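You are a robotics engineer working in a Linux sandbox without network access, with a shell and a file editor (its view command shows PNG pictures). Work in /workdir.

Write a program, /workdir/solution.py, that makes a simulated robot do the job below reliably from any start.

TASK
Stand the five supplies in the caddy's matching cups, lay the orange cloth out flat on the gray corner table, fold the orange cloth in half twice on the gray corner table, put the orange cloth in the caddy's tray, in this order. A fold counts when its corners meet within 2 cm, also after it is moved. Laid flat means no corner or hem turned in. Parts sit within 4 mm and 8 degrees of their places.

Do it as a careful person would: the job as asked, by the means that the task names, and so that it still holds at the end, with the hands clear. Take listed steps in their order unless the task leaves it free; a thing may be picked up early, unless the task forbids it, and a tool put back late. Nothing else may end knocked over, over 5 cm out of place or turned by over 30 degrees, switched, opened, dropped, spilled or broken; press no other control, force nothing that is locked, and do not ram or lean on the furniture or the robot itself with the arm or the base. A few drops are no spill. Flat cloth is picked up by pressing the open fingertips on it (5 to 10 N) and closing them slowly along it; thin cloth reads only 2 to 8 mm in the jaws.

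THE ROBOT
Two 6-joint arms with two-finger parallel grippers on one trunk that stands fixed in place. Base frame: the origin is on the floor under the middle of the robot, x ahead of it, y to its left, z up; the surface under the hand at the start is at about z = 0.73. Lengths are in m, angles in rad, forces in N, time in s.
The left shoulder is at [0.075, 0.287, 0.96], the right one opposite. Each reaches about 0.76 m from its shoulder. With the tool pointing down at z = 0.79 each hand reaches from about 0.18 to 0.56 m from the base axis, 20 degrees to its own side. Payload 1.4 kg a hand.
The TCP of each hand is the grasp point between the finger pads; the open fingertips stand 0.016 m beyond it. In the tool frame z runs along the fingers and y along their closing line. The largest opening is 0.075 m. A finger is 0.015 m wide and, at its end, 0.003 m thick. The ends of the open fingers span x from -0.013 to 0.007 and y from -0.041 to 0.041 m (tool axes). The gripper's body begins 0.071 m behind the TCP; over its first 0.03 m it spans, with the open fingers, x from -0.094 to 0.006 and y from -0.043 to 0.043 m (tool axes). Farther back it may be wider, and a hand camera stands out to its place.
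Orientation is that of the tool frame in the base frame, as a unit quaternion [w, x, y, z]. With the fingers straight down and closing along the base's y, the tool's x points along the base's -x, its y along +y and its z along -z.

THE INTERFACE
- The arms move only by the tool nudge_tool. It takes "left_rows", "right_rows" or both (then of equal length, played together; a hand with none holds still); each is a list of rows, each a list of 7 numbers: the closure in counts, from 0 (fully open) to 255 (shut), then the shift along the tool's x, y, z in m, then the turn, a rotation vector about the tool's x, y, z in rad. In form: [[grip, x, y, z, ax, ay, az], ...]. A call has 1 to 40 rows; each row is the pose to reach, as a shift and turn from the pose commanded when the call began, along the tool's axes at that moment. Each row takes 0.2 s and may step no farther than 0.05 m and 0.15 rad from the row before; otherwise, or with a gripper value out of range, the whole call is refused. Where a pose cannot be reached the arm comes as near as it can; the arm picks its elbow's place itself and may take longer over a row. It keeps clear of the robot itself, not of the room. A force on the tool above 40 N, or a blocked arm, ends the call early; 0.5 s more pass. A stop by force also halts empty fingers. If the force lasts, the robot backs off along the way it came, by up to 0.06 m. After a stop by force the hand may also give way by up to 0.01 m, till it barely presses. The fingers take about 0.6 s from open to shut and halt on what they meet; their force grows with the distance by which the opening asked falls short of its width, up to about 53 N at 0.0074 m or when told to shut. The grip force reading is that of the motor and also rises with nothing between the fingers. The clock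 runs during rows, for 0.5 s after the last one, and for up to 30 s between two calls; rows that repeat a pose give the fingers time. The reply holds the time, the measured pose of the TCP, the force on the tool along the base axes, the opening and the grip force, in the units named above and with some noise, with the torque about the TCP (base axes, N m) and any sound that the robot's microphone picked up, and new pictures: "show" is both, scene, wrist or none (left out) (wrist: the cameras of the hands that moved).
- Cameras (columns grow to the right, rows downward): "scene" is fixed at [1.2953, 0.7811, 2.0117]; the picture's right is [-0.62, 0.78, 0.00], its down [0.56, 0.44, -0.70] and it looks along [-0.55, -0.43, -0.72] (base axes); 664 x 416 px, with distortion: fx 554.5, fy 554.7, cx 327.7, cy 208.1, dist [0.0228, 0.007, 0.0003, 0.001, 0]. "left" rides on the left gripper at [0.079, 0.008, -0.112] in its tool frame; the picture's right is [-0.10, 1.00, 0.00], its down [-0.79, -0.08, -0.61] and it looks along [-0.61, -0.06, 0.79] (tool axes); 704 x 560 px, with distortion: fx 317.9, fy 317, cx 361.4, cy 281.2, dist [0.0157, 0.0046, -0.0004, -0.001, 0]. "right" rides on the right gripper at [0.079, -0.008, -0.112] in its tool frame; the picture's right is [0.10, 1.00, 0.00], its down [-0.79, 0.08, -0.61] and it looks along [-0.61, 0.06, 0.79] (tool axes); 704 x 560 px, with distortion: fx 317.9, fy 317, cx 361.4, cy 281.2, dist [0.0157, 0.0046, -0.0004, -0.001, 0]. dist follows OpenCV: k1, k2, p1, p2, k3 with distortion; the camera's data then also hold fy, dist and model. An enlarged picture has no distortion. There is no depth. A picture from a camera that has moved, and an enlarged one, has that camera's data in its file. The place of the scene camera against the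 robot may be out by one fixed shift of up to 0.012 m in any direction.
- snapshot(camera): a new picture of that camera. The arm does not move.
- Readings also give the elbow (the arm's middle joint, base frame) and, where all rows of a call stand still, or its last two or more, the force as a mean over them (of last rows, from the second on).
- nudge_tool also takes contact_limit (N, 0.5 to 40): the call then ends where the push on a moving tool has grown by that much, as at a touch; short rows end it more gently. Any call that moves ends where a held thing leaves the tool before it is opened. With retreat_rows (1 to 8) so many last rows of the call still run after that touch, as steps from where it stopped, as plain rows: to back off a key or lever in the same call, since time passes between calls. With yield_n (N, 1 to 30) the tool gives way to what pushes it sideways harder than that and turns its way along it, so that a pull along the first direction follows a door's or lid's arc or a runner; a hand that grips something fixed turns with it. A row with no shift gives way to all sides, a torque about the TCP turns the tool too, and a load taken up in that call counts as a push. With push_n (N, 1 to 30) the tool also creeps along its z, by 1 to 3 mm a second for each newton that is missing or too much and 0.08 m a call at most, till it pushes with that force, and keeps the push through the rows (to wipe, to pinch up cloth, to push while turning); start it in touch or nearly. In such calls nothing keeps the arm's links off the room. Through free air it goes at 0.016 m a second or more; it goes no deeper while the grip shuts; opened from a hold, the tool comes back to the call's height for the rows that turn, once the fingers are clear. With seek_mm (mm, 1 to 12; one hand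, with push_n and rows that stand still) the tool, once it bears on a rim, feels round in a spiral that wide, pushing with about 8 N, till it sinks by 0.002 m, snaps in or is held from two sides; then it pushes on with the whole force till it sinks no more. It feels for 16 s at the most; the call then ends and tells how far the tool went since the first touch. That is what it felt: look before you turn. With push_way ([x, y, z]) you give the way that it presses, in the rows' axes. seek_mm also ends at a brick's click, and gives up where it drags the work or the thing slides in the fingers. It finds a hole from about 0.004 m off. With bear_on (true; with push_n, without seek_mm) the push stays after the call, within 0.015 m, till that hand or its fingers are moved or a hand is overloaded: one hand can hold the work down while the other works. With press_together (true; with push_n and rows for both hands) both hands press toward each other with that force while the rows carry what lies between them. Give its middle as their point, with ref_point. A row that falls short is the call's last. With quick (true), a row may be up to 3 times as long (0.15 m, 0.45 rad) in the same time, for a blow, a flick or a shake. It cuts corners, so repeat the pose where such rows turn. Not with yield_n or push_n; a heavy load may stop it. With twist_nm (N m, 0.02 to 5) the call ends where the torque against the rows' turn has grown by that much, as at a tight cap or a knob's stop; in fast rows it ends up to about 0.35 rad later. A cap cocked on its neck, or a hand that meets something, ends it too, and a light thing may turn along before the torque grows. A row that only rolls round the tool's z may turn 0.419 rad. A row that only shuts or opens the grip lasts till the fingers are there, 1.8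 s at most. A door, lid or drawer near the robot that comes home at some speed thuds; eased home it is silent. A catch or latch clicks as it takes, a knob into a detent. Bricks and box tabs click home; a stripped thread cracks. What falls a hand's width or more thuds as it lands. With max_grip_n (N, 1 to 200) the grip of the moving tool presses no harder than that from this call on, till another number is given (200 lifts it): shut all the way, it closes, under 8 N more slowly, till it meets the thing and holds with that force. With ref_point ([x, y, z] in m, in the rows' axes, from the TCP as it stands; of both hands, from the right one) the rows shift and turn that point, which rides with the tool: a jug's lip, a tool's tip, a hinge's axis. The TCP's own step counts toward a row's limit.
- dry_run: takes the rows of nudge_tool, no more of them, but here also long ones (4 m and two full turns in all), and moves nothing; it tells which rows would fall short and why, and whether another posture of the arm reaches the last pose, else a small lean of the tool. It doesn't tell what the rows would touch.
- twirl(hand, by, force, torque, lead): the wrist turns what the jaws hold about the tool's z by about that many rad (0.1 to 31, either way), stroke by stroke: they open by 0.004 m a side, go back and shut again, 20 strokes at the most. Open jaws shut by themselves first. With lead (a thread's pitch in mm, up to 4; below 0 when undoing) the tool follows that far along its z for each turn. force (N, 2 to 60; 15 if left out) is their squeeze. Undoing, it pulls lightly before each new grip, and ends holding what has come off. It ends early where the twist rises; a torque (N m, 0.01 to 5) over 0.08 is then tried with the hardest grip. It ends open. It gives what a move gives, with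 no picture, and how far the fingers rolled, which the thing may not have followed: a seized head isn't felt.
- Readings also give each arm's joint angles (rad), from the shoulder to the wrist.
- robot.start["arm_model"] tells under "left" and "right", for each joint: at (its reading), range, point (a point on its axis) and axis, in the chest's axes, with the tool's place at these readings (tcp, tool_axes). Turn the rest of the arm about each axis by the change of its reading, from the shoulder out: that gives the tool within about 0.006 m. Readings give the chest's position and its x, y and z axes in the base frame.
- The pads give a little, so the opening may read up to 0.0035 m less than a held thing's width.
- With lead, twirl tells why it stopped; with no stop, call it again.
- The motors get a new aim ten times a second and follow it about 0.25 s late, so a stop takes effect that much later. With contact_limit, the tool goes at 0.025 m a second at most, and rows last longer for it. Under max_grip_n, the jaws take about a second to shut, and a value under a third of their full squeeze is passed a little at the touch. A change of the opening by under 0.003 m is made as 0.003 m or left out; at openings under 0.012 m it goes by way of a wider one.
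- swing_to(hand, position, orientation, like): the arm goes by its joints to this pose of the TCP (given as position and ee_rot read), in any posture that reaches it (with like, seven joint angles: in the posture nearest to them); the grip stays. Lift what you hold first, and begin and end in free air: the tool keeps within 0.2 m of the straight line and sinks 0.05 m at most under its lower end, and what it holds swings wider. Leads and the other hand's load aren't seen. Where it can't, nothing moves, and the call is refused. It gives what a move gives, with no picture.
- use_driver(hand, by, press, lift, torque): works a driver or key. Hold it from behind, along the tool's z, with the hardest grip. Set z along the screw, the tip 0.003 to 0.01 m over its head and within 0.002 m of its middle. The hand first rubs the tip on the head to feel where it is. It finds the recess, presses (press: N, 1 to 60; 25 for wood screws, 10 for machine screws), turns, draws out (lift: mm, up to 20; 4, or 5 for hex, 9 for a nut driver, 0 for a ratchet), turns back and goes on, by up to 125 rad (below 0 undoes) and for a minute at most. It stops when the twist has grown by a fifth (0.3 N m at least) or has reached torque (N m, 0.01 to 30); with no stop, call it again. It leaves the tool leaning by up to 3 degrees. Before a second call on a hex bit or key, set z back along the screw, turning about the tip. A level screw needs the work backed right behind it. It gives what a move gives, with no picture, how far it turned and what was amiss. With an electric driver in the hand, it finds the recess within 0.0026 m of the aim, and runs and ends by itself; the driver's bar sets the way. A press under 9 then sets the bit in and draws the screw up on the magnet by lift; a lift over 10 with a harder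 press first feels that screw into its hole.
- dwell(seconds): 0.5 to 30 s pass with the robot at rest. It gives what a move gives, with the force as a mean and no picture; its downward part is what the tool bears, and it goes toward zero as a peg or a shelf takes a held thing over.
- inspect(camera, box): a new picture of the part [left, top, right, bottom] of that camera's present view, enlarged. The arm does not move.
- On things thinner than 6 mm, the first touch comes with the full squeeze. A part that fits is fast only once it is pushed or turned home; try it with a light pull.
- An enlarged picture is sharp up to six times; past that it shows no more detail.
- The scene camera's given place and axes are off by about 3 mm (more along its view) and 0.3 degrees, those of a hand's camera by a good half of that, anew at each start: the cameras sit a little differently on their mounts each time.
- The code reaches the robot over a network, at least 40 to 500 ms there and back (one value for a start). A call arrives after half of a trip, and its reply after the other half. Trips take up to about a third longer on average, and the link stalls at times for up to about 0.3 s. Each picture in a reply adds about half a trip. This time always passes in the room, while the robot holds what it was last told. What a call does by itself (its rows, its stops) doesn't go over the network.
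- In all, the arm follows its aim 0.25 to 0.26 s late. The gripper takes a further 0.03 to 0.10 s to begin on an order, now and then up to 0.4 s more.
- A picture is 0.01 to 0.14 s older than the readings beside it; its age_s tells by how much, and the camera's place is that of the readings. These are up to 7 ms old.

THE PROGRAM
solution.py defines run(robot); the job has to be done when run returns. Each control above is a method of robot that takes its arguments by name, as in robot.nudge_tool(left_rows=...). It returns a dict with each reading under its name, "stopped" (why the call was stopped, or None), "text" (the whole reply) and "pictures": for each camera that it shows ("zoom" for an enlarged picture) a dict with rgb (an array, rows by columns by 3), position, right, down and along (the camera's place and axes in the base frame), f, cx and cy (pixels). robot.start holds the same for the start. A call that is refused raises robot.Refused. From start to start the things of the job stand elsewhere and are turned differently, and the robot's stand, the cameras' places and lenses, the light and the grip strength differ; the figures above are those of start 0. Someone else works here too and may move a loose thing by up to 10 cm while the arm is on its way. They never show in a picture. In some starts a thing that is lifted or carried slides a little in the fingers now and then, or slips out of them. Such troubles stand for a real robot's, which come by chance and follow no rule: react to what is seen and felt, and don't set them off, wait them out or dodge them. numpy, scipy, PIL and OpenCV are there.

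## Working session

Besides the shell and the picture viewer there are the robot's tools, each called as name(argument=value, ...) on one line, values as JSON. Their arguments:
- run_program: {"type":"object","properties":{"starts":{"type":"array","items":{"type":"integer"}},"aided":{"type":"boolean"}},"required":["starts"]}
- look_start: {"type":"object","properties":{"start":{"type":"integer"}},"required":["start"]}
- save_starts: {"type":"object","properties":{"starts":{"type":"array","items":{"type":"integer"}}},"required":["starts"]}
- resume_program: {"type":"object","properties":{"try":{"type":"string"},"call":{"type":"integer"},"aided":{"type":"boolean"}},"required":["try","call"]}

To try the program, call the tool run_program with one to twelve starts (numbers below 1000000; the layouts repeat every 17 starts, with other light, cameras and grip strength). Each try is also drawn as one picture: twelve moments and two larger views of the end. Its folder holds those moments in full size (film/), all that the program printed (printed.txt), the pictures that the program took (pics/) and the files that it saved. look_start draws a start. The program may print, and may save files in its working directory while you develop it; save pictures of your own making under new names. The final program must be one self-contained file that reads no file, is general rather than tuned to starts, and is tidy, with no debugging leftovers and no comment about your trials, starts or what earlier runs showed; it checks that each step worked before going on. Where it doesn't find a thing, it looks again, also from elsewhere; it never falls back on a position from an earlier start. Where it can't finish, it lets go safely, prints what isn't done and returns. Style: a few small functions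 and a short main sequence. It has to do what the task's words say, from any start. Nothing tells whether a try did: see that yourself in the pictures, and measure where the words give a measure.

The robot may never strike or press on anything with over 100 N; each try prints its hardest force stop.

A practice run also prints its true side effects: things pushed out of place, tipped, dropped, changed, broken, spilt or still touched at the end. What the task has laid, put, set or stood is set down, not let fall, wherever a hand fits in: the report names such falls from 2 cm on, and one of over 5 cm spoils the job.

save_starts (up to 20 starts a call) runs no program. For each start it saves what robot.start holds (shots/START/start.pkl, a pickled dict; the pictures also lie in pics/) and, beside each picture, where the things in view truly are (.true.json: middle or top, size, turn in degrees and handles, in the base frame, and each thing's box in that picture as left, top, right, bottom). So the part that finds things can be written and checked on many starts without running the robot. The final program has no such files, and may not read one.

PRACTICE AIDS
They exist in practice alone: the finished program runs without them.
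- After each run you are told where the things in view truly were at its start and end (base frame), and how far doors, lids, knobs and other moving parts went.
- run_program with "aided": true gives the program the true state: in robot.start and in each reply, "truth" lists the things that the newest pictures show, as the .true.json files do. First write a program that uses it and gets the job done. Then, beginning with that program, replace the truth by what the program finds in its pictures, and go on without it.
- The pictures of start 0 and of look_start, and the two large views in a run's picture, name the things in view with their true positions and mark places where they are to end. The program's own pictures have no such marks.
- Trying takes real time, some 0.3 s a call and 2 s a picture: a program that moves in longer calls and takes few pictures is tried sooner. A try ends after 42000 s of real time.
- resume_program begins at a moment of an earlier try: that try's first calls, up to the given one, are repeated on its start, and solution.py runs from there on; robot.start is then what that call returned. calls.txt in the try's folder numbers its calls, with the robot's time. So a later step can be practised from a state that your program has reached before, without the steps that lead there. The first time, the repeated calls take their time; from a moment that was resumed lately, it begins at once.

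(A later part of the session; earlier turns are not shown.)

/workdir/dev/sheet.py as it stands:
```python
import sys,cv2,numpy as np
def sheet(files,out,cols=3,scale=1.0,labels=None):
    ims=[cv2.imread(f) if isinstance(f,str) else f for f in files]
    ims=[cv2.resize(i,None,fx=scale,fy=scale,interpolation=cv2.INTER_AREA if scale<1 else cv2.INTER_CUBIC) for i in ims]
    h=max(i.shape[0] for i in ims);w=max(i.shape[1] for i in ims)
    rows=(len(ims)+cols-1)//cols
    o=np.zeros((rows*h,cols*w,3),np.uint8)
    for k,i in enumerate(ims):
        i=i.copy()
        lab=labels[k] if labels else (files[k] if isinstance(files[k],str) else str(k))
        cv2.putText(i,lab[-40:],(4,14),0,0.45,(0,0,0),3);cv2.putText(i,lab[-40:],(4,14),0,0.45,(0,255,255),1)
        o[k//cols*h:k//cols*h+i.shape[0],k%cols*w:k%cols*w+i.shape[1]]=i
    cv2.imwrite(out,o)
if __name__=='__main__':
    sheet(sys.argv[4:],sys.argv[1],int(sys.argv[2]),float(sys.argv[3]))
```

```bash
cd /workdir; for s in 0 18 36 54 72 90 108 126 144 162 180 198; do echo == $s $(head -1 runs/022_start$s/log.txt| cut -d' ' -f2-); cat runs/022_start$s/log.txt | grep -E ' (fold1|fan|once|tray|last|MOVE) ' | cut -d' ' -f2- | cut -c1-100; done;  python dev/sheet.py dev/s1.png 6 .45 $(for s in 0 36 54 90 180 198; do ls runs/022_start$s/z*_{fan,held,once,drag,hang,tray,last}.jpg 2>/dev/null | grep -v fold | sort; done)
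```

```text
== 0 d 14 hang 0 force 7
fold1 [[-6,6,2],[-6,6,1]] top 15 [25.0,24.6]
fan =114 [[47,4,1],[-54,-16,1],[-50,1,1],[57,11,1]] diag 180 dir -144 top 33 0.32
once =95 [[36,-2,1],[-54,-6,1],[-23,0,1],[41,7,6]] diag 186 dir -147 top 33 0.32
tray =204 [[54,-133,1],[-36,35,6],[-20,33,10],[2,64,13]] diag 159 dir -87 top 51 0.27
last =206 [[-32,-139,1],[25,37,5],[0,38,6],[6,64,5]] diag 155 dir -124 top 52 0.24
== 18 d 22 hang 0 force 7
fold1 [[7,3,2],[-1,1,2]] top 21 [24.6,24.8]
fan =20 [[-2,-9,1],[0,6,1],[-9,0,2],[11,2,4]] diag 196 dir -138 top 29 0.28
once =21 [[-7,-9,1],[2,6,13],[-4,0,8],[9,4,5]] diag 193 dir -137 top 27 0.27
tray =185 [[18,-135,1],[-5,47,16],[-9,39,15],[-4,49,9]] diag 166 dir -68 top 68 0.23
last =181 [[18,-131,1],[-17,41,10],[-11,39,15],[10,51,5]] diag 158 dir -74 top 65 0.24
== 36 d 30 hang 0 force 7
fold1 [[-3,6,2],[-7,7,0]] top 14 [25.2,25.0]
fan =54 [[3,-5,1],[-23,-19,1],[1,7,1],[19,16,1]] diag 190 dir -138 top 29 0.28
once =45 [[-1,-5,11],[-11,-14,1],[-1,4,27],[13,15,25]] diag 184 dir -140 top 37 0.25
tray =41 [[6,-3,16],[13,-17,14],[-16,2,38],[-3,18,30]] diag 181 dir -108 top 52 0.19
last =43 [[4,-9,20],[15,-17,20],[-16,5,29],[-4,22,17]] diag 177 dir -114 top 54 0.19
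== 54 d 14 hang 1 force 7
fold1 [[-4,8,2],[-7,12,0]] top 17 [24.5,24.8]
fan =39 [[18,-10,1],[-20,2,1],[-1,-3,2],[3,11,1]] diag 180 dir -135 top 42 0.25
once =35 [[6,-13,1],[-8,1,3],[-1,-3,15],[2,15,21]] diag 178 dir -144 top 37 0.23
tray =43 [[0,-13,5],[2,-1,14],[0,-4,22],[-1,18,35]] diag 181 dir -119 top 50 0.23
last =43 [[-3,-13,5],[3,-2,13],[1,-4,23],[-1,19,34]] diag 180 dir -116 top 50 0.22
== 72 d 22 hang 1 force 7
fold1 [[9,2,2],[-6,3,1]] top 17 [25.0,24.7]
MOVE fell short
fan =295 [[13,-96,5],[-20,159,1],[66,72,1],[-58,-134,8]] diag 166 dir 62 top 71 0.41
== 90 d 30 hang 1 force 7
fold1 [[-7,5,1],[-8,6,0]] top 16 [25.2,24.6]
fan =92 [[45,10,1],[-41,-20,1],[-46,0,14],[42,10,2]] diag 186 dir -144 top 39 0.31
once =62 [[28,7,1],[-30,-15,1],[-26,-2,7],[28,10,4]] diag 190 dir -145 top 38 0.3
tray =37 [[4,-9,5],[-6,-9,5],[-14,3,20],[16,15,25]] diag 180 dir -125 top 57 0.21
last =50 [[0,-12,10],[3,-20,5],[-9,7,24],[6,25,30]] diag 176 dir -123 top 63 0.19
== 108 d 14 hang 0 force 13
fold1 [[-11,8,0],[-12,8,0]] top 29 [24.8,24.5]
fan =127 [[61,-7,1],[-66,-3,1],[-44,-2,1],[49,12,1]] diag 182 dir -145 top 33 0.31
once =119 [[64,-6,1],[-55,-4,1],[-32,-4,2],[23,14,1]] diag 184 dir -145 top 33 0.31
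tray =207 [[2,-136,1],[7,23,5],[-19,43,15],[10,71,17]] diag 171 dir -112 top 65 0.24
last =205 [[-29,-130,1],[4,16,5],[-4,48,5],[29,67,5]] diag 151 dir -131 top 73 0.21
== 126 d 22 hang 0 force 13
MOVE fell short
fold1 [[4,-7,2],[-5,-6,0]] top 16 [24.9,24.6]
fan =92 [[30,-9,1],[-41,6,1],[-41,0,3],[52,4,1]] diag 184 dir -138 top 36 0.29
once =55 [[17,-12,1],[-26,5,1],[-21,3,2],[30,4,1]] diag 190 dir -139 top 37 0.28
tray =215 [[-37,-154,1],[6,53,12],[4,50,22],[26,51,11]] diag 175 dir -104 top 57 0.24
== 144 d 30 hang 0 force 13
fold1 [[-4,4,1],[-8,5,1]] top 14 [25.5,24.3]
fan =117 [[51,-6,1],[-63,-3,1],[-40,1,2],[53,8,1]] diag 186 dir -146 top 29 0.31
once =80 [[33,-7,1],[-45,-1,1],[-24,-2,10],[35,9,1]] diag 191 dir -149 top 30 0.3
tray =104 [[-17,-64,14],[-8,18,9],[-4,17,36],[28,29,29]] diag 164 dir -118 top 50 0.21
last =96 [[-4,-63,8],[-6,7,5],[-2,24,41],[12,32,13]] diag 159 dir -119 top 58 0.18
== 162 d 14 hang 1 force 13
fold1 [[-1,2,1],[-7,2,0]] top 14 [25.3,25.1]
fan =33 [[15,-13,1],[-9,0,1],[-15,2,1],[10,11,1]] diag 187 dir -131 top 40 0.26
once =42 [[18,-15,1],[-4,-2,6],[-9,0,6],[-4,17,16]] diag 184 dir -131 top 39 0.24
tray =144 [[-4,-98,5],[-1,25,11],[-6,26,6],[11,46,10]] diag 175 dir -119 top 79 0.19
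last =143 [[-7,-99,5],[2,24,17],[2,30,18],[3,45,5]] diag 176 dir -115 top 76 0.19
== 180 d 22 hang 1 force 13
fold1 [[-5,7,2],[-5,7,1]] top 15 [25.0,25.2]
MOVE fell short
fan =54 [[-3,-20,1],[-32,9,1],[13,-12,1],[22,22,1]] diag 181 dir -128 top 30 0.29
once =34 [[-2,-12,12],[-13,3,1],[1,-10,2],[14,19,13]] diag 188 dir -129 top 32 0.27
tray =36 [[-1,-14,27],[1,-1,21],[-3,-8,23],[3,23,24]] diag 187 dir -137 top 59 0.17
last =41 [[1,-15,18],[-2,-1,11],[-4,-10,16],[4,26,16]] diag 173 dir -147 top 58 0.17
== 198 d 30 hang 1 force 13
fold1 [[-6,7,2],[-5,7,1]] top 15 [25.2,24.8]
fan =35 [[12,-13,1],[-16,-6,1],[-12,8,1],[16,11,1]] diag 195 dir -135 top 27 0.29
once =30 [[3,-14,10],[-7,-6,4],[-9,7,15],[14,13,16]] diag 197 dir -134 top 25 0.27
tray =37 [[-1,-19,18],[-2,-6,17],[-13,10,22],[16,14,26]] diag 190 dir -122 top 51 0.2
last =41 [[-2,-19,19],[-5,-8,12],[-8,8,20],[16,18,26]] diag 189 dir -126 top 53 0.2
```

View /workdir/dev/s1.png

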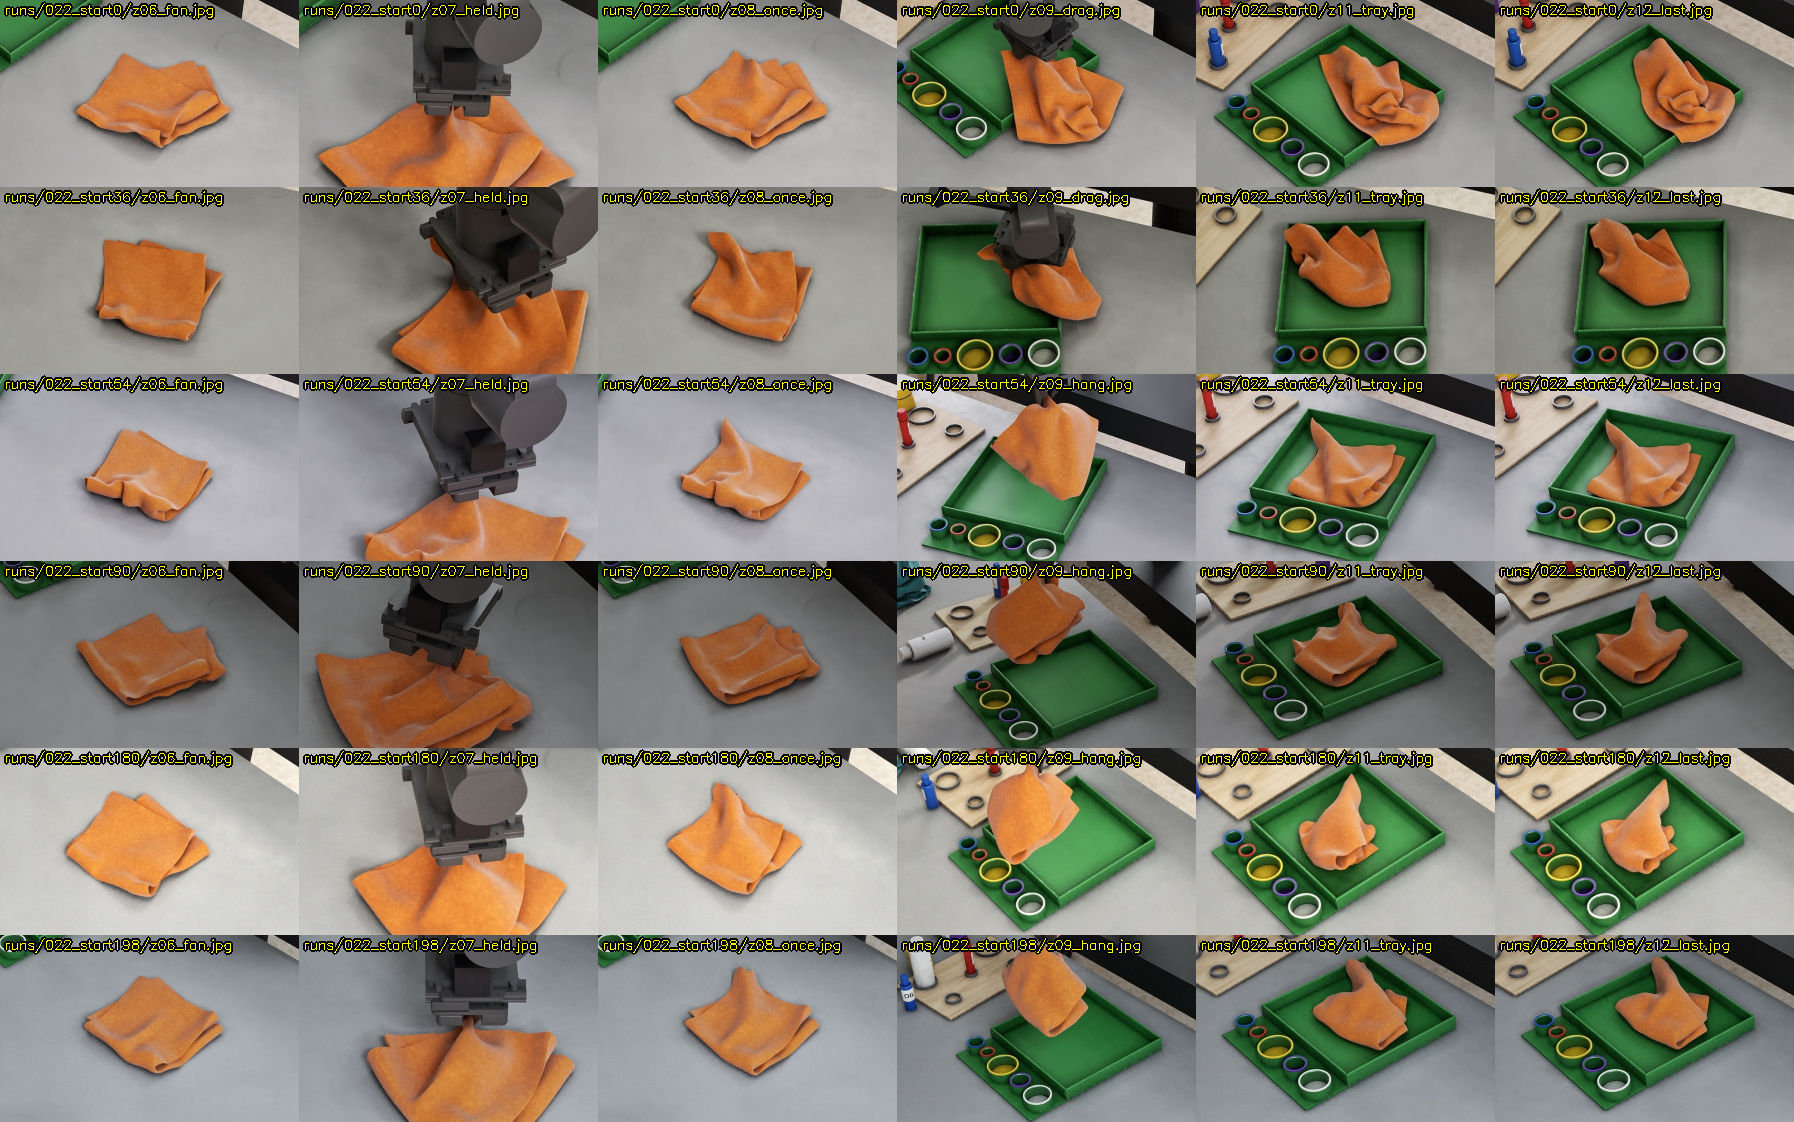

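```bash
cd /workdir; ls; ls dev src
```

```text
dev
pics
runs
shots
solution.py
src
start0
dev:
cal.pkl
core.py
dbg.py
exp1.py
exp10.py
exp11.py
exp12.py
exp13.py
exp14.py
exp15.py
exp2.py
exp3.py
exp4.py
exp5.py
exp6.py
exp7.py
exp8.py
exp9.py
fit3.pkl
free3.pkl
g1.py
lib0.py
lint.py
load.py
m1.py
m10.py
m11.py
m12.py
m2.py
m3.py
m4.py
m5.py
m6.py
m7.py
m8.py
m9.py
mk.sh
mock.py
ortho.py
prog.py
s1.png
s2.png
sheet.py
sim.py
sup.py
t1.py
t2.py
u1.py
u2.py
u3.py
u4.py
u5.py
u6.py
u7.py
u8.py
u9.py
v1.py
v2.py
v3.py
v4.py
v5.py
w1.py
w2.py
w3.py
w4.py
x1.py
x2.py
x3.py
x4.py
x5.py
x6.py
x7.py
y1.py

src:
a_base.py
b_find.py
c_plan.py
d_supplies.py
e_see.py
f_cloth.py
```

```bash
cd /workdir; cat src/a_base.py
```

```text
"""Stands five supplies in a caddy's cups, lays a cloth flat, folds it twice and puts it in the caddy's tray.

Everything is found with the hand cameras. The caddy doubles as the calibration target of both arms.
A pose is a pair (position, axes as the columns of a matrix) in the base frame.
"""
import contextlib
import copy
import itertools

import cv2
import numpy as np
from scipy.linalg import block_diag
from scipy.ndimage import gaussian_filter1d, map_coordinates
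from scipy.optimize import least_squares
from scipy.spatial import ConvexHull
from scipy.spatial.transform import Rotation

TABLE = .73
TRANSIT = TABLE + .2
UP = np.array([0., 0., 1.])
FULL_OPENING = .075
FINGERTIP = .016
CAMERA = np.array([.079, 0, -.112])
HUES = dict(red=(2, 14, .3), yellow=(52, 12, .4), green=(125, 38, .15),  # hue, spread, least saturation
            teal=(186, 17, .2), blue=(218, 16, .3), purple=(266, 24, .25))


class Failed(Exception):
    """A step did not work."""


# ---------------------------------------------------------------- geometry

def turn(vector):
    return Rotation.from_rotvec(vector).as_matrix()


def turn_of(matrix):
    return Rotation.from_matrix(matrix).as_rotvec()


def norm(v):
    return np.linalg.norm(v, axis=-1)


def unit(v):
    return v / (norm(v)[..., None] + 1e-12)


def way(heading):
    return np.array([np.cos(heading), np.sin(heading), 0.])


def heading_of(v):
    return np.arctan2(v[1], v[0])


def level(point, z):
    return np.array([point[0], point[1], z])


def hand_axes(heading, tilt=0.):
    """Tool axes with the fingers down, leaning toward `heading` by `tilt`, and the camera behind them."""
    return turn(heading * UP) @ np.diag([-1., 1., -1.]) @ turn([0, -tilt, 0])


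def frame_of(axis, side):
    """Axes with z along `axis` and y as near to `side` as can be."""
    x = unit(np.cross(side, axis))
    return np.transpose([x, np.cross(unit(axis), x), unit(axis)])


def raised(pose, by):
    return pose[0] + by * UP, pose[1]


def twisted(pose, twist):
    return pose[0] + twist[:3], turn(twist[3:]) @ pose[1]


def between(a, b, share):
    return a[0] + share * (b[0] - a[0]), a[1] @ turn(share * turn_of(a[1].T @ b[1]))


def apart(a, b):
    """How far two poses differ, a turn of 1 rad counting as 6 cm."""
    return norm(a[0] - b[0]) + .06 * norm(turn_of(a[1].T @ b[1]))


def lever(point, pivot):
    """Maps a small shift and turn about `pivot` to the twist that it gives at `point`."""
    return np.block([[np.eye(3), np.cross(point - pivot, np.eye(3))], [np.zeros((3, 3)), np.eye(3)]])


def cross_entropy(score, mean, cov, floor, rounds, count=600):
    """Maximises score(samples, round) by refitting a Gaussian to its best samples."""
    rng = np.random.default_rng(0)
    for step in range(rounds):
        samples = rng.multivariate_normal(mean, cov, count)
        best = samples[np.argsort(-score(samples, step))[:count // 25]]
        mean, cov = best.mean(0), 1.5 * np.cov(best.T) + np.diag(np.square(floor))
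    return mean


# ---------------------------------------------------------------- the robot

def box(x, y, z):
    return np.array(list(itertools.product(x, y, z)))


def hand_parts(opening):
    """The corners of the hand's convex parts in the tool frame: fingertips, finger roots, plate, motors and camera."""
    knuckle = box((-.035, .007), (0, .008), [-.012])
    tip = np.r_[box((-.013, .005), (0, .003), [FINGERTIP]), knuckle]
    root = np.r_[knuckle, box((-.098, .007), (0, .025), (-.05, -.06))]
    return [(part + [0, opening / 2, 0]) * [1, side, 1] for part in (tip, root) for side in (1, -1)] + [
        box((-.098, .007), (-.045, .045), (-.061, -.1)), box((-.11, .02), (-.065, .065), (-.13, -.22)),
        np.r_[CAMERA + box((-.012, .012), (-.02, .02), (-.012, .012)), box([0], (-.02, .02), (-.085, -.125))]]


class Arm:
    """One arm: its kinematics, its latest readings and how far these are from the truth."""
    JOINTS = [0, 1, 3, 4, 5, 6]
    MASSES = np.array([1.4, 1., .45, .4, .7])
    SAG = np.array([0, .4, .4, 8, 13, 0]) * 1e-3
    STIFFNESS = np.array([80, 80, 80, 20, 10, 10])
    BACKLASH = np.array([1.7, .4, 0, .3, .5, .8]) * 1e-3

    def __init__(self, side, start, errors):
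        model, chest = start['arm_model'][side], np.array(start['chest position'])
        self.side, self.errors = side, errors
        self.zero, self.limits, points, axes = (np.array(model[k])[self.JOINTS] for k in ('at', 'range', 'point', 'axis'))
        self.points, self.axes = points + chest, unit(axes)
        self.tool = model['tcp'] + chest, Rotation.from_matrix(np.transpose(model['tool_axes'])).as_matrix()
        self.limits[2, 0] = .38  # keeps the elbow from straightening
        self.shoulder, self.opening = self.points[0], FULL_OPENING
        self.q, self.last_way = self.zero, np.zeros(6)
        self.read(start)

    def read(self, reply):
        q = np.array(reply[self.side + '_joint angles'])[self.JOINTS]
        self.last_way = np.where(abs(q - self.q) > .002, np.sign(q - self.q), self.last_way)
        self.q, self.width, self.push = q, reply[self.side + '_width'], reply[self.side + '_wrist_force'][2]
        w, *xyz = reply[self.side + '_ee_rot']
        self.reading = np.array(reply[self.side + '_position']), Rotation.from_quat([*xyz, w]).as_matrix()

    def chain(self, q):
        """The tool's pose, and a point on and the direction of each joint's axis."""
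        axes, shift, points, lines = np.eye(3), np.zeros(3), [], []
        for line, point, angle in zip(self.axes, self.points, q - self.zero):
            points.append(axes @ point + shift)
            lines.append(axes @ line)
            axes = axes @ cv2.Rodrigues(line * angle)[0]
            shift = points[-1] - axes @ point
        return (axes @ self.tool[0] + shift, axes @ self.tool[1]), np.array(points), np.array(lines)

    def solve(self, pose, q=None, margin=.07):
        """Joint angles that reach the pose (near q, if that is given), or None."""
        if q is None:
            swing = heading_of(pose[0] - self.shoulder) - heading_of(self.tool[0] - self.shoulder)
            q = np.r_[self.zero[0] + swing * self.axes[0, 2], .6, 1.4, 1., self.zero[4], 0]
        for _ in range(25):
            (p, axes), points, lines = self.chain(q)
            miss = np.r_[pose[0] - p, cv2.Rodrigues(pose[1] @ axes.T)[0].ravel()]
            if abs(miss).max() < 5e-4:
                return q
            jacobian = np.c_[np.cross(lines, p - points), lines]
            step = np.linalg.solve(jacobian @ jacobian.T + 2e-4 * np.eye(6), jacobian @ miss)
            q = np.clip(q + step * min(1, .6 / abs(step).max()), self.limits[:, 0] + margin, self.limits[:, 1] - margin)
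        return None

    def reaches(self, pose, margin=.1):
        """Whether the tool can truly be brought to the pose, with the joints so far from their ends."""
        q = self.solve(pose, margin=0)
        return q is not None and self.solve(twisted(pose, -self.error_at(q)), q, margin) is not None

    def leaned(self, pose):
        """The pose with the fingers swung outward just enough to be in reach."""
        axis = np.cross(way(heading_of(pose[0] - self.shoulder)), UP)
        options = ((pose[0], turn(angle * axis) @ pose[1]) for angle in np.arange(0, 1, .1))
        return next((option for option in options if self.reaches(option, .12)), pose)

    def route(self, pose, height):
        """Poses that lead straight up to `height`, across as the joints would go, and straight down to the pose."""
        ends = [[self.leaned((level(p, max(p[2], z)), axes)) for z in (min(p[2] + .04, height), height)] for p, axes in (self.pose, pose)]
        a, b = (self.solve(end[1], margin=0) for end in ends)
        across = [] if a is None or b is None else [self.chain(a + share * (b - a))[0] for share in (.25, .5, .75)]
        stops = ends[0] + [self.leaned((level(p, max(p[2], height)), axes)) for p, axes in across] + ends[1][::-1] + [pose]
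        return [b for a, b in zip([self.pose] + stops, stops) if apart(a, b) > .001] or [pose]

    def reading_after(self, turns):
        """What the reading will be once the joints have turned by so much."""
        (p, axes), (q, turned) = self.chain(self.q)[0], self.chain(self.q + turns)[0]
        return self.reading[0] + q - p, turned @ axes.T @ self.reading[1]

    def straining(self, force):
        """The reading to aim for so that the soft joints push on what the fingertips touch with this force."""
        (p, axes), points, lines = self.chain(self.q)
        return self.reading_after(np.cross(lines, p + FINGERTIP * axes[:, 2] - points) @ force / self.STIFFNESS)

    def steering(self, point, shift):
        """The reading that shifts a point riding with the hand: by the wrist alone if only x and y are given,
        and never by the elbow, which moves in jerks."""
        _, points, lines = self.chain(self.q)
        used = [0, 0, 0, 1, 1, 0] if len(shift) == 2 else [1, 1, 0, 1, 0, 0]
        return self.reading_after(shift @ np.linalg.pinv(np.cross(lines, point - points)[:, :len(shift)] * np.c_[used]))

    def shapes(self):
        p, axes = self.pose
        return [p + part @ axes.T for part in hand_parts(self.width)]

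    def error_model(self, q):
        """The twist from read to true pose is known + gain @ errors (joint offsets, then the arm's seat)."""
        (p, axes), points, lines = self.chain(q)
        jacobian = np.c_[np.cross(lines, p - points), lines].T
        centres = np.array([points[1:3].mean(0), points[2:4].mean(0), points[4], points[5], p + axes @ [-.03, 0, -.09]])
        load = [(np.cross(centres[max(j - 1, 0):] - points[j], -9.81 * UP) @ lines[j]) @ self.MASSES[max(j - 1, 0):]
                for j in range(6)]
        return jacobian @ (self.SAG * load - self.BACKLASH * self.last_way), np.c_[jacobian, lever(p, self.shoulder)]

    def error_at(self, q):
        known, gain = self.error_model(q)
        return known + gain @ self.errors

    @property
    def pose(self):
        return twisted(self.reading, self.error_at(self.q))

    def readings_for(self, poses):
        """What the readings will be when the tool truly is at these poses."""
        q, result = self.q, []
        for pose in poses:
            solved = self.solve(twisted(pose, -self.error_at(q)), q, 0)
            q = q if solved is None else solved
            result.append(twisted(pose, -self.error_at(q)))
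        return result

    def rows(self, readings, opening=None):
        """The rows that lead through these readings while the fingers go evenly to the opening."""
        (p, axes), rows, spin = self.reading, [], np.zeros(3)
        openings = np.linspace(self.opening, self.opening if opening is None else opening, len(readings) + 1)[1:]
        for (position, turned), self.opening in zip(readings, openings):
            short = turn_of(axes.T @ turned)
            spin = min(short, short - 2 * np.pi * unit(short), key=lambda v: norm(v - spin))
            rows.append(np.r_[255 * np.clip(1 - self.opening / FULL_OPENING, 0, 1), (position - p) @ axes, spin].tolist())
        return rows


class Rig:
    """Both arms and one Kalman filter for the caddy's place (x, y, yaw) and the arms' errors."""
    ARM_SPREAD = [.012, .012, .012, .04, .04, .045, .015, .01, .006, .012, .018, .012]

    def __init__(self, robot):
        self.robot, self.supplies, self.soft = robot, new_supplies(), np.zeros((0, 3))
        self.state = np.zeros(27)
        self.cov = np.diag(np.r_[.02, .02, .1, self.ARM_SPREAD, self.ARM_SPREAD]) ** 2
        self.slots = dict(left=slice(3, 15), right=slice(15, 27))
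        self.left, self.right = self.arms = [Arm(side, robot.start, self.state[slot]) for side, slot in self.slots.items()]
        for arm in self.arms:  # the tool's position, unlike its axes, is read to some millimetres
            self.update(self.gain(arm, arm.error_model(arm.q)[1])[:3], np.zeros(3), np.eye(3) * .006 ** 2)

    def gain(self, arm, part):
        whole = np.zeros((6, 27))
        whole[:, self.slots[arm.side]] = part
        return whole

    def update(self, gain, surprise, noise):
        blend = self.cov @ gain.T @ np.linalg.inv(gain @ self.cov @ gain.T + noise)
        self.state += blend @ surprise
        self.cov -= blend @ gain @ self.cov
        return gain @ blend @ surprise

    @property
    def caddy(self):
        return level(self.state, TABLE), turn(self.state[2] * UP)

    def play(self, tracks, opening=None, **options):
        """One call that takes each arm through its list of readings."""
        reply = self.robot.nudge_tool(**{arm.side + '_rows': arm.rows(track, opening) for arm, track in tracks.items()}, **options)
        for arm in self.arms:
            arm.read(reply)
        return reply

    def move(self, paths, step=.035, **options):
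        """Takes each arm through its list of poses, all in step. Returns why that was cut short, or None."""
        marks = {arm: [arm.reading] + arm.readings_for(poses) for arm, poses in paths.items()}
        tracks = {arm: [] for arm in paths}
        for legs in zip(*(zip(m, m[1:]) for m in marks.values())):
            count = 1 + int(max(max(norm(b[0] - a[0]) / step, norm(turn_of(a[1].T @ b[1])) / .12) for a, b in legs))
            for arm, (a, b) in zip(paths, legs):
                tracks[arm] += [between(a, b, (k + 1) / count) for k in range(count)]
        for first in range(0, len(tracks[arm]), 26):
            part = {arm: track[first:first + 26] for arm, track in tracks.items()}
            stopped = self.play(part, **options)['stopped']
            if stopped or any(norm(arm.reading[0] - track[-1][0]) > .03 for arm, track in part.items()):
                return stopped or 'fell short'

    def allows(self, paths):
        """Whether the robot would follow the paths without coming too near to itself."""
        rows = {arm.side + '_rows': arm.rows(arm.readings_for(poses)) for arm, poses in paths.items()}
        try:
            return 'fall short' not in self.robot.dry_run(**rows)['text']
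        except self.robot.Refused:
            return False

    def settle(self, targets, within=.002, tries=4):
        """Repeats small moves till the soft arms have truly arrived."""
        for _ in range(tries):
            off = {arm: [pose] for arm, pose in targets.items() if apart(arm.pose, pose) > within}
            if off:
                self.move(off, step=.02)

    def press(self, arms, force):
        """Bears down with so many newtons more; with None, takes off whatever push the arms now have."""
        aims = {arm: arm.straining(UP * (max(arm.push, 0) if force is None else -force)) for arm in arms}
        return self.play({arm: [between(arm.reading, aims[arm], k / 4) for k in (1, 2, 3, 4)] for arm in arms})

    def set_fingers(self, arms, opening, rows=1, **options):
        return self.play({arm: [arm.reading] * rows for arm in arms}, opening, **options)

    def look(self, arm):
        return View(arm, self.play({arm: [arm.reading]}, show='wrist')['pictures'][arm.side])


class View:
    """A hand camera's picture, undistorted, with the hand's pose and a mask of what the hand leaves free."""

    def __init__(self, arm, picture):
        self.arm, self.reading, self.error = arm, arm.reading, arm.error_model(arm.q)
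        self.correction = np.zeros(6)
        p, axes = arm.reading
        self.mount = (picture['position'] - p) @ axes, axes.T @ np.transpose([picture[k] for k in ('right', 'down', 'along')])
        self.lens = np.array([[picture['f'], 0, picture['cx'] - .5],
                              [0, picture.get('fy', picture['f']), picture['cy'] - .5], [0, 0, 1]])
        self.rgb, self.whole = (cv2.undistort(image, self.lens, np.array(picture.get('dist', [0.] * 5)))
                               for image in (picture['rgb'], np.ones(picture['rgb'].shape[:2], np.uint8)))
        self.hand = [self.pixels(part) for part in hand_parts(arm.width)[:5]]
        self.free, self.maps = self.without([]).free, {}

    def without(self, shapes, hand=True):
        """The same view with these convex sets of points masked out, and its own hand too unless told otherwise."""
        view, free = copy.copy(self), self.whole.copy()
        ahead = self.pose[1] @ self.mount[1][:, 2]
        for pixels in hand * self.hand + [self.project(points) for points in shapes if ((points - self.eye) @ ahead).min() > .02]:
            cv2.fillConvexPoly(free, cv2.convexHull(pixels.round().astype(np.int32)), 0)
        view.free, view.maps = cv2.erode(free, np.ones((5, 5), np.uint8), borderValue=0), {}
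        return view

    @property
    def pose(self):
        return twisted(self.reading, self.error[0] + self.error[1] @ self.arm.errors + self.correction)

    @property
    def eye(self):
        p, axes = self.pose
        return p + axes @ self.mount[0]

    def pixels(self, local):
        seen = (local - self.mount[0]) @ self.mount[1] @ self.lens.T
        return seen[..., :2] / np.maximum(seen[..., 2:], .01)

    def project(self, points):
        p, axes = self.pose
        return self.pixels((points - p) @ axes)

    def ground(self, pixels, z=TABLE):
        """Where the pixels' rays meet the level plane at height z."""
        rays = np.c_[pixels, np.ones(len(pixels))] @ (self.pose[1] @ self.mount[1] @ np.linalg.inv(self.lens)).T
        return self.eye + rays * (z - self.eye[2]) / np.minimum(rays[:, 2:], -.05)

    def colour(self, name):
        """How surely each pixel has the named colour, from 0 to 1."""
        if name not in self.maps:
            smooth = cv2.GaussianBlur(self.rgb, (0, 0), .7).astype(np.float32) / 255
            h, s, v = cv2.split(cv2.cvtColor(smooth, cv2.COLOR_RGB2HSV))
            if name == 'white':
                pale = v * (1 - 1.5 * s)
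                share = np.clip(2.5 * pale / np.median(pale[(s < .25) & (v > .25)]) - 2.6, 0, 1)
            elif name == 'orange':  # its saturation, with the table taken as neutral gray
                h, s, v = cv2.split(cv2.cvtColor(smooth / np.median(smooth[(s < .25) & (v > .25)], 0), cv2.COLOR_RGB2HSV))
                share = s * (abs(h - 27) < 13) * (v > .65)
            else:
                hue, spread, saturation = HUES[name]
                share = np.exp(-(((h - hue + 180) % 360 - 180) / spread) ** 4)
                share *= np.clip((s - saturation) / .2, 0, 1) * np.clip(v / .08 - .5, 0, 1)
            self.maps[name] = share
        return self.maps[name] * self.free

    def layers(self, name, blur):
        """Red, green, blue and the share of the named colour or of a white label on it, blurred."""
        if (name, blur) not in self.maps:
            share = self.colour(name)
            share = np.maximum(share, .8 * self.colour('white') * cv2.dilate(share, np.ones((41, 41), np.uint8)))
            self.maps[name, blur] = cv2.GaussianBlur(np.float32(np.dstack([self.rgb, share])), (0, 0), .8 * blur)
        return self.maps[name, blur]


def sample(image, pixels):
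    return map_coordinates(image, np.moveaxis(pixels[..., ::-1], -1, 0), order=1)


def plane(z, cell, low=(.1, -.9), high=(.9, .75)):
    """A grid of points on a level plane; its rows run along x."""
    x, y = np.meshgrid(np.arange(low[0], high[0], cell), np.arange(low[1], high[1], cell), indexing='ij')
    return np.stack([x, y, np.full_like(x, z)], -1)


def look_at(point, heading, tilt, distance, lead=.28):
    """The pose from which the point is seen `lead` rad ahead of the fingers' direction."""
    axes = hand_axes(heading, tilt)
    return point - axes @ (CAMERA + distance * np.array([-np.sin(lead), 0, np.cos(lead)])), axes


# ---------------------------------------------------------------- the caddy

CUPS = dict(blue=(.0915, .0125), red=(.057, .010), yellow=(.012, .023), purple=(-.0375, .0145), white=(-.084, .020))
CUP_ROW, RIM, FLOOR = .102, .024, .004
PLATE, TRAY_END = (.107, .135), .065
CONTRAST = dict(green=(-.5, 1, -.5), blue=(0, -.7, 1), red=(1, -1, 0), yellow=(1, 0, -.3),
                purple=(.5, -.7, .7), white=(.5, 0, .5))


def caddy_outline(eye):
    """Points, tangents and colours of the caddy's silhouette and cup rims seen from `eye`, all in its own frame."""
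    (x, y), found = PLATE, []
    corners = np.array([(-x, -y, 0), (x, -y, 0), (x, TRAY_END, 0), (x, y, 0), (-x, y, 0), (-x, TRAY_END, 0), (-x, -y, 0)])
    for a, b, height in zip(corners, corners[1:], (RIM, RIM, FLOOR, FLOOR, FLOOR, RIM)):
        along = unit(b - a)
        facing = (eye - a) @ np.cross(along, UP) > 0
        for point in a + np.arange(.015, norm(b - a) - .01, .008)[:, None] * along:
            if not (facing and point[1] == -y and abs(point[0]) < .07):  # the label breaks this edge
                found.append((point + UP * (.0015 if facing else height - .0005), along, 'green'))
    for name, (x, radius) in CUPS.items():
        for out in map(way, np.arange(20) * np.pi / 10):
            found.append(([x, CUP_ROW, RIM - .0005] + out * (radius + .0011), np.cross(UP, out), name))
    return map(np.array, zip(*found))


def search_caddy(view):
    """The caddy's rough x, y and yaw by matching its plan against the view, and how well that matches."""
    cell = .005
    grid = plane(TABLE + .015, cell)
    pixels = view.project(grid)
    layers = [2 * view.colour('green') - view.free, sum(view.colour(name) for name in CUPS if name != 'white')]
    seen = np.float32([sample(layer, pixels) for layer in layers])
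    patch, results = plane(0, cell, (-.2, -.2), (.2025, .2025)), []
    for yaw in np.arange(-np.pi, np.pi, .07):
        x, y, _ = np.moveaxis(patch @ turn(yaw * UP), -1, 0)
        outside = np.maximum(abs(x) - PLATE[0], abs(y) - PLATE[1])
        cups = np.any([np.hypot(x - at, y - CUP_ROW) < radius + .008 for at, radius in CUPS.values()], 0)
        plan = np.float32([(outside < 0) * ~cups * 1. - (outside > 0) * (outside < .025), 3. * cups])
        match = sum(cv2.filter2D(a, -1, b, borderType=cv2.BORDER_CONSTANT) for a, b in zip(seen, plan))
        results.append((match.max() / (outside < 0).sum(), *grid.reshape(-1, 3)[match.argmax(), :2], yaw))
    return max(results)


def fit_caddy(view, caddy, cov):
    """The twist of the hand that lays the caddy's outline on the picture, and its covariance; or None."""
    origin, axes = caddy
    p, hand = view.pose
    points, tangents, names = caddy_outline((view.eye - origin) @ axes)
    points, tangents, edge = points @ axes.T + origin, tangents @ axes.T, names == 'green'

    def seen(places, twists):
        return view.pixels((places - p - twists[..., None, :3]) @ turn(twists[..., 3:]) @ hand)

    across = .006 * np.cross(tangents[edge], UP)

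    def overlap(twists, step):
        blur = lambda image: cv2.GaussianBlur(image, (0, 0), max(6 - step, 1.5))
        green = blur(view.colour('green') - .5 * view.free)
        total = (sample(green, seen(points[edge] - across, twists)) - sample(green, seen(points[edge] + across, twists))).sum(1)
        for name in CUPS:
            total += sample(blur(view.colour(name)), seen(points[names == name], twists)).sum(1) * (.6 if name == 'white' else 2)
        return total - .5 * (twists @ np.linalg.inv(cov) * twists).sum(1)

    twist = cross_entropy(overlap, np.zeros(6), cov, [.0007] * 3 + [.002] * 3, 8)
    weights, prior = np.array([CONTRAST[name] for name in names]), np.linalg.cholesky(np.linalg.inv(4 * cov)).T
    for reach in 6, 4, 3, 2.5:
        at = seen(points, twist)
        along = unit(seen(points + 1e-4 * tangents, twist) - at)
        targets, normals, ok = trace(view, at, along, reach, weights, ~edge)

        def misses(x):
            return ((seen(points, x) - targets) * normals).sum(1)[ok]

        fit = least_squares(lambda x: np.r_[misses(x), .5 * prior @ x], twist, loss='cauchy', f_scale=max(.4, reach / 8), x_scale=.01)
        twist = fit.x
    good = abs(misses(twist)) < 1.2
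    visible = sample(view.free, at) > .9
    if good.sum() < max(30, .45 * visible.sum()) or (~edge[ok] & good).sum() < .17 * (visible & ~edge).sum() - 4:
        return None
    return twist, .6 ** 2 * np.linalg.inv(fit.jac.T @ fit.jac)


def trace(view, at, along, reach, weights=None, ridge=None):
    """Looks across each point of an outline for any edge nearby, or for a falling edge or a ridge of weighted colours."""
    normals = along[:, ::-1] * [-1, 1]
    offsets = np.arange(-reach - 4, reach + 4.01, .125)
    line = at[:, None] + normals[:, None] * offsets[:, None]
    image = view.rgb.astype(np.float32)
    values = sum(cv2.remap(image, np.float32(line + k * along[:, None]), None, cv2.INTER_CUBIC) for k in (-1, 0, 1)) / 3
    slope, bend = 8 * gaussian_filter1d(values, 7, 1, 1), 64 * gaussian_filter1d(values, 10, 1, 2)
    strength = norm(slope) if weights is None else -(np.where(ridge[:, None, None], bend, slope) * weights[:, None]).sum(2)
    strength = strength[:, 32:-32]
    best = strength.argmax(1)
    ok = (strength.max(1) > 3) & (best > 0) & (best < strength.shape[1] - 1) & (sample(view.free, line).min(1) > 0)
    return at + normals * offsets[32 + best, None], normals, ok


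def sight_caddy(rig, views, in_front=()):
    """Refines the filter and the views' own poses by the caddy in them, searching the first anew if that has moved."""
    noise = np.diag([.001] * 3 + [.0025] * 3) ** 2
    place, cov = rig.state[:3], rig.cov.copy()
    in_front = [*in_front, *(s.surface(s.in_cup(rig.caddy)) for s in rig.supplies if s.done)]
    for anew in (False, True) if place.any() else (True,):
        if anew:
            match, *place = search_caddy(views[0])
            if match < .3:
                return False
            cov[:3], cov[:, :3] = 0, 0
            cov[:3, :3] = np.diag([.012, .012, .07]) ** 2
        origin, sightings = level(place, TABLE), []
        for view in views:
            gain = rig.gain(view.arm, view.error[1])
            gain[:, :3] = -lever(view.pose[0], origin)[:, [0, 1, 5]]
            expected = gain @ cov @ gain.T + noise
            clear = view.without(in_front + [shape for other in rig.arms if other is not view.arm for shape in other.shapes()])
            fit = fit_caddy(clear, (origin, turn(place[2] * UP)), expected + 4 * noise)
            if fit and (anew or fit[0] @ np.linalg.solve(expected + fit[1], fit[0]) < 40):
                sightings.append((view, gain, fit[0], noise + fit[1]))
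        if sightings:
            seen, gains, twists, noises = zip(*sightings)
            rig.state[:3], rig.cov = place, cov
            explained = rig.update(np.concatenate(gains), np.concatenate(twists), block_diag(*noises))
            for view, correction in zip(seen, twists - explained.reshape(-1, 6)):
                view.correction = correction
            return True
    return False


def visit(rig, arm, poses):
    """Takes the arm to the first of the poses that it can reach; tells whether there was one."""
    for pose in poses:
        path = arm.reaches(pose, .07) and {arm: arm.route(pose, TRANSIT)}
        if path and rig.allows(path):
            rig.move(path, step=.045)
            return True
    return False


def park(rig, *arms):
    """Raises the hands and takes them to their own sides."""
    homes = {arm: (np.array([.28, 1.4 * arm.shoulder[1], 1.02]), hand_axes(0)) for arm in arms}
    rig.move({arm: [arm.leaned((level(arm.pose[0], max(arm.pose[0][2], .96)), arm.pose[1])), homes[arm]] for arm in arms}, step=.045)


def calibrate(rig, arm):
    """Views the caddy from several sides, till its place and this arm's errors are known."""
    sightings = 0
    for swing, tilt, shift in (0, .2, 0), (.9, .15, .15), (-.9, .15, -.15), (0, .6, .3), (.5, .45, -.3), (-.5, .45, 0), (0, 0, 0):
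        point = rig.caddy[0] if rig.state[:3].any() else np.array([.42, -.18 + shift, TABLE])
        heading = heading_of(point - arm.shoulder)
        if visit(rig, arm, (look_at(point, heading + swing * less, tilt + more, .37)
                            for less in (1, .6) for more in (0, .2, -.2, -.4, .4))):
            sightings += sight_caddy(rig, [rig.look(arm)])
        if sightings == 4:
            return
    if sightings < 2:
        raise Failed('the caddy was not found')
```

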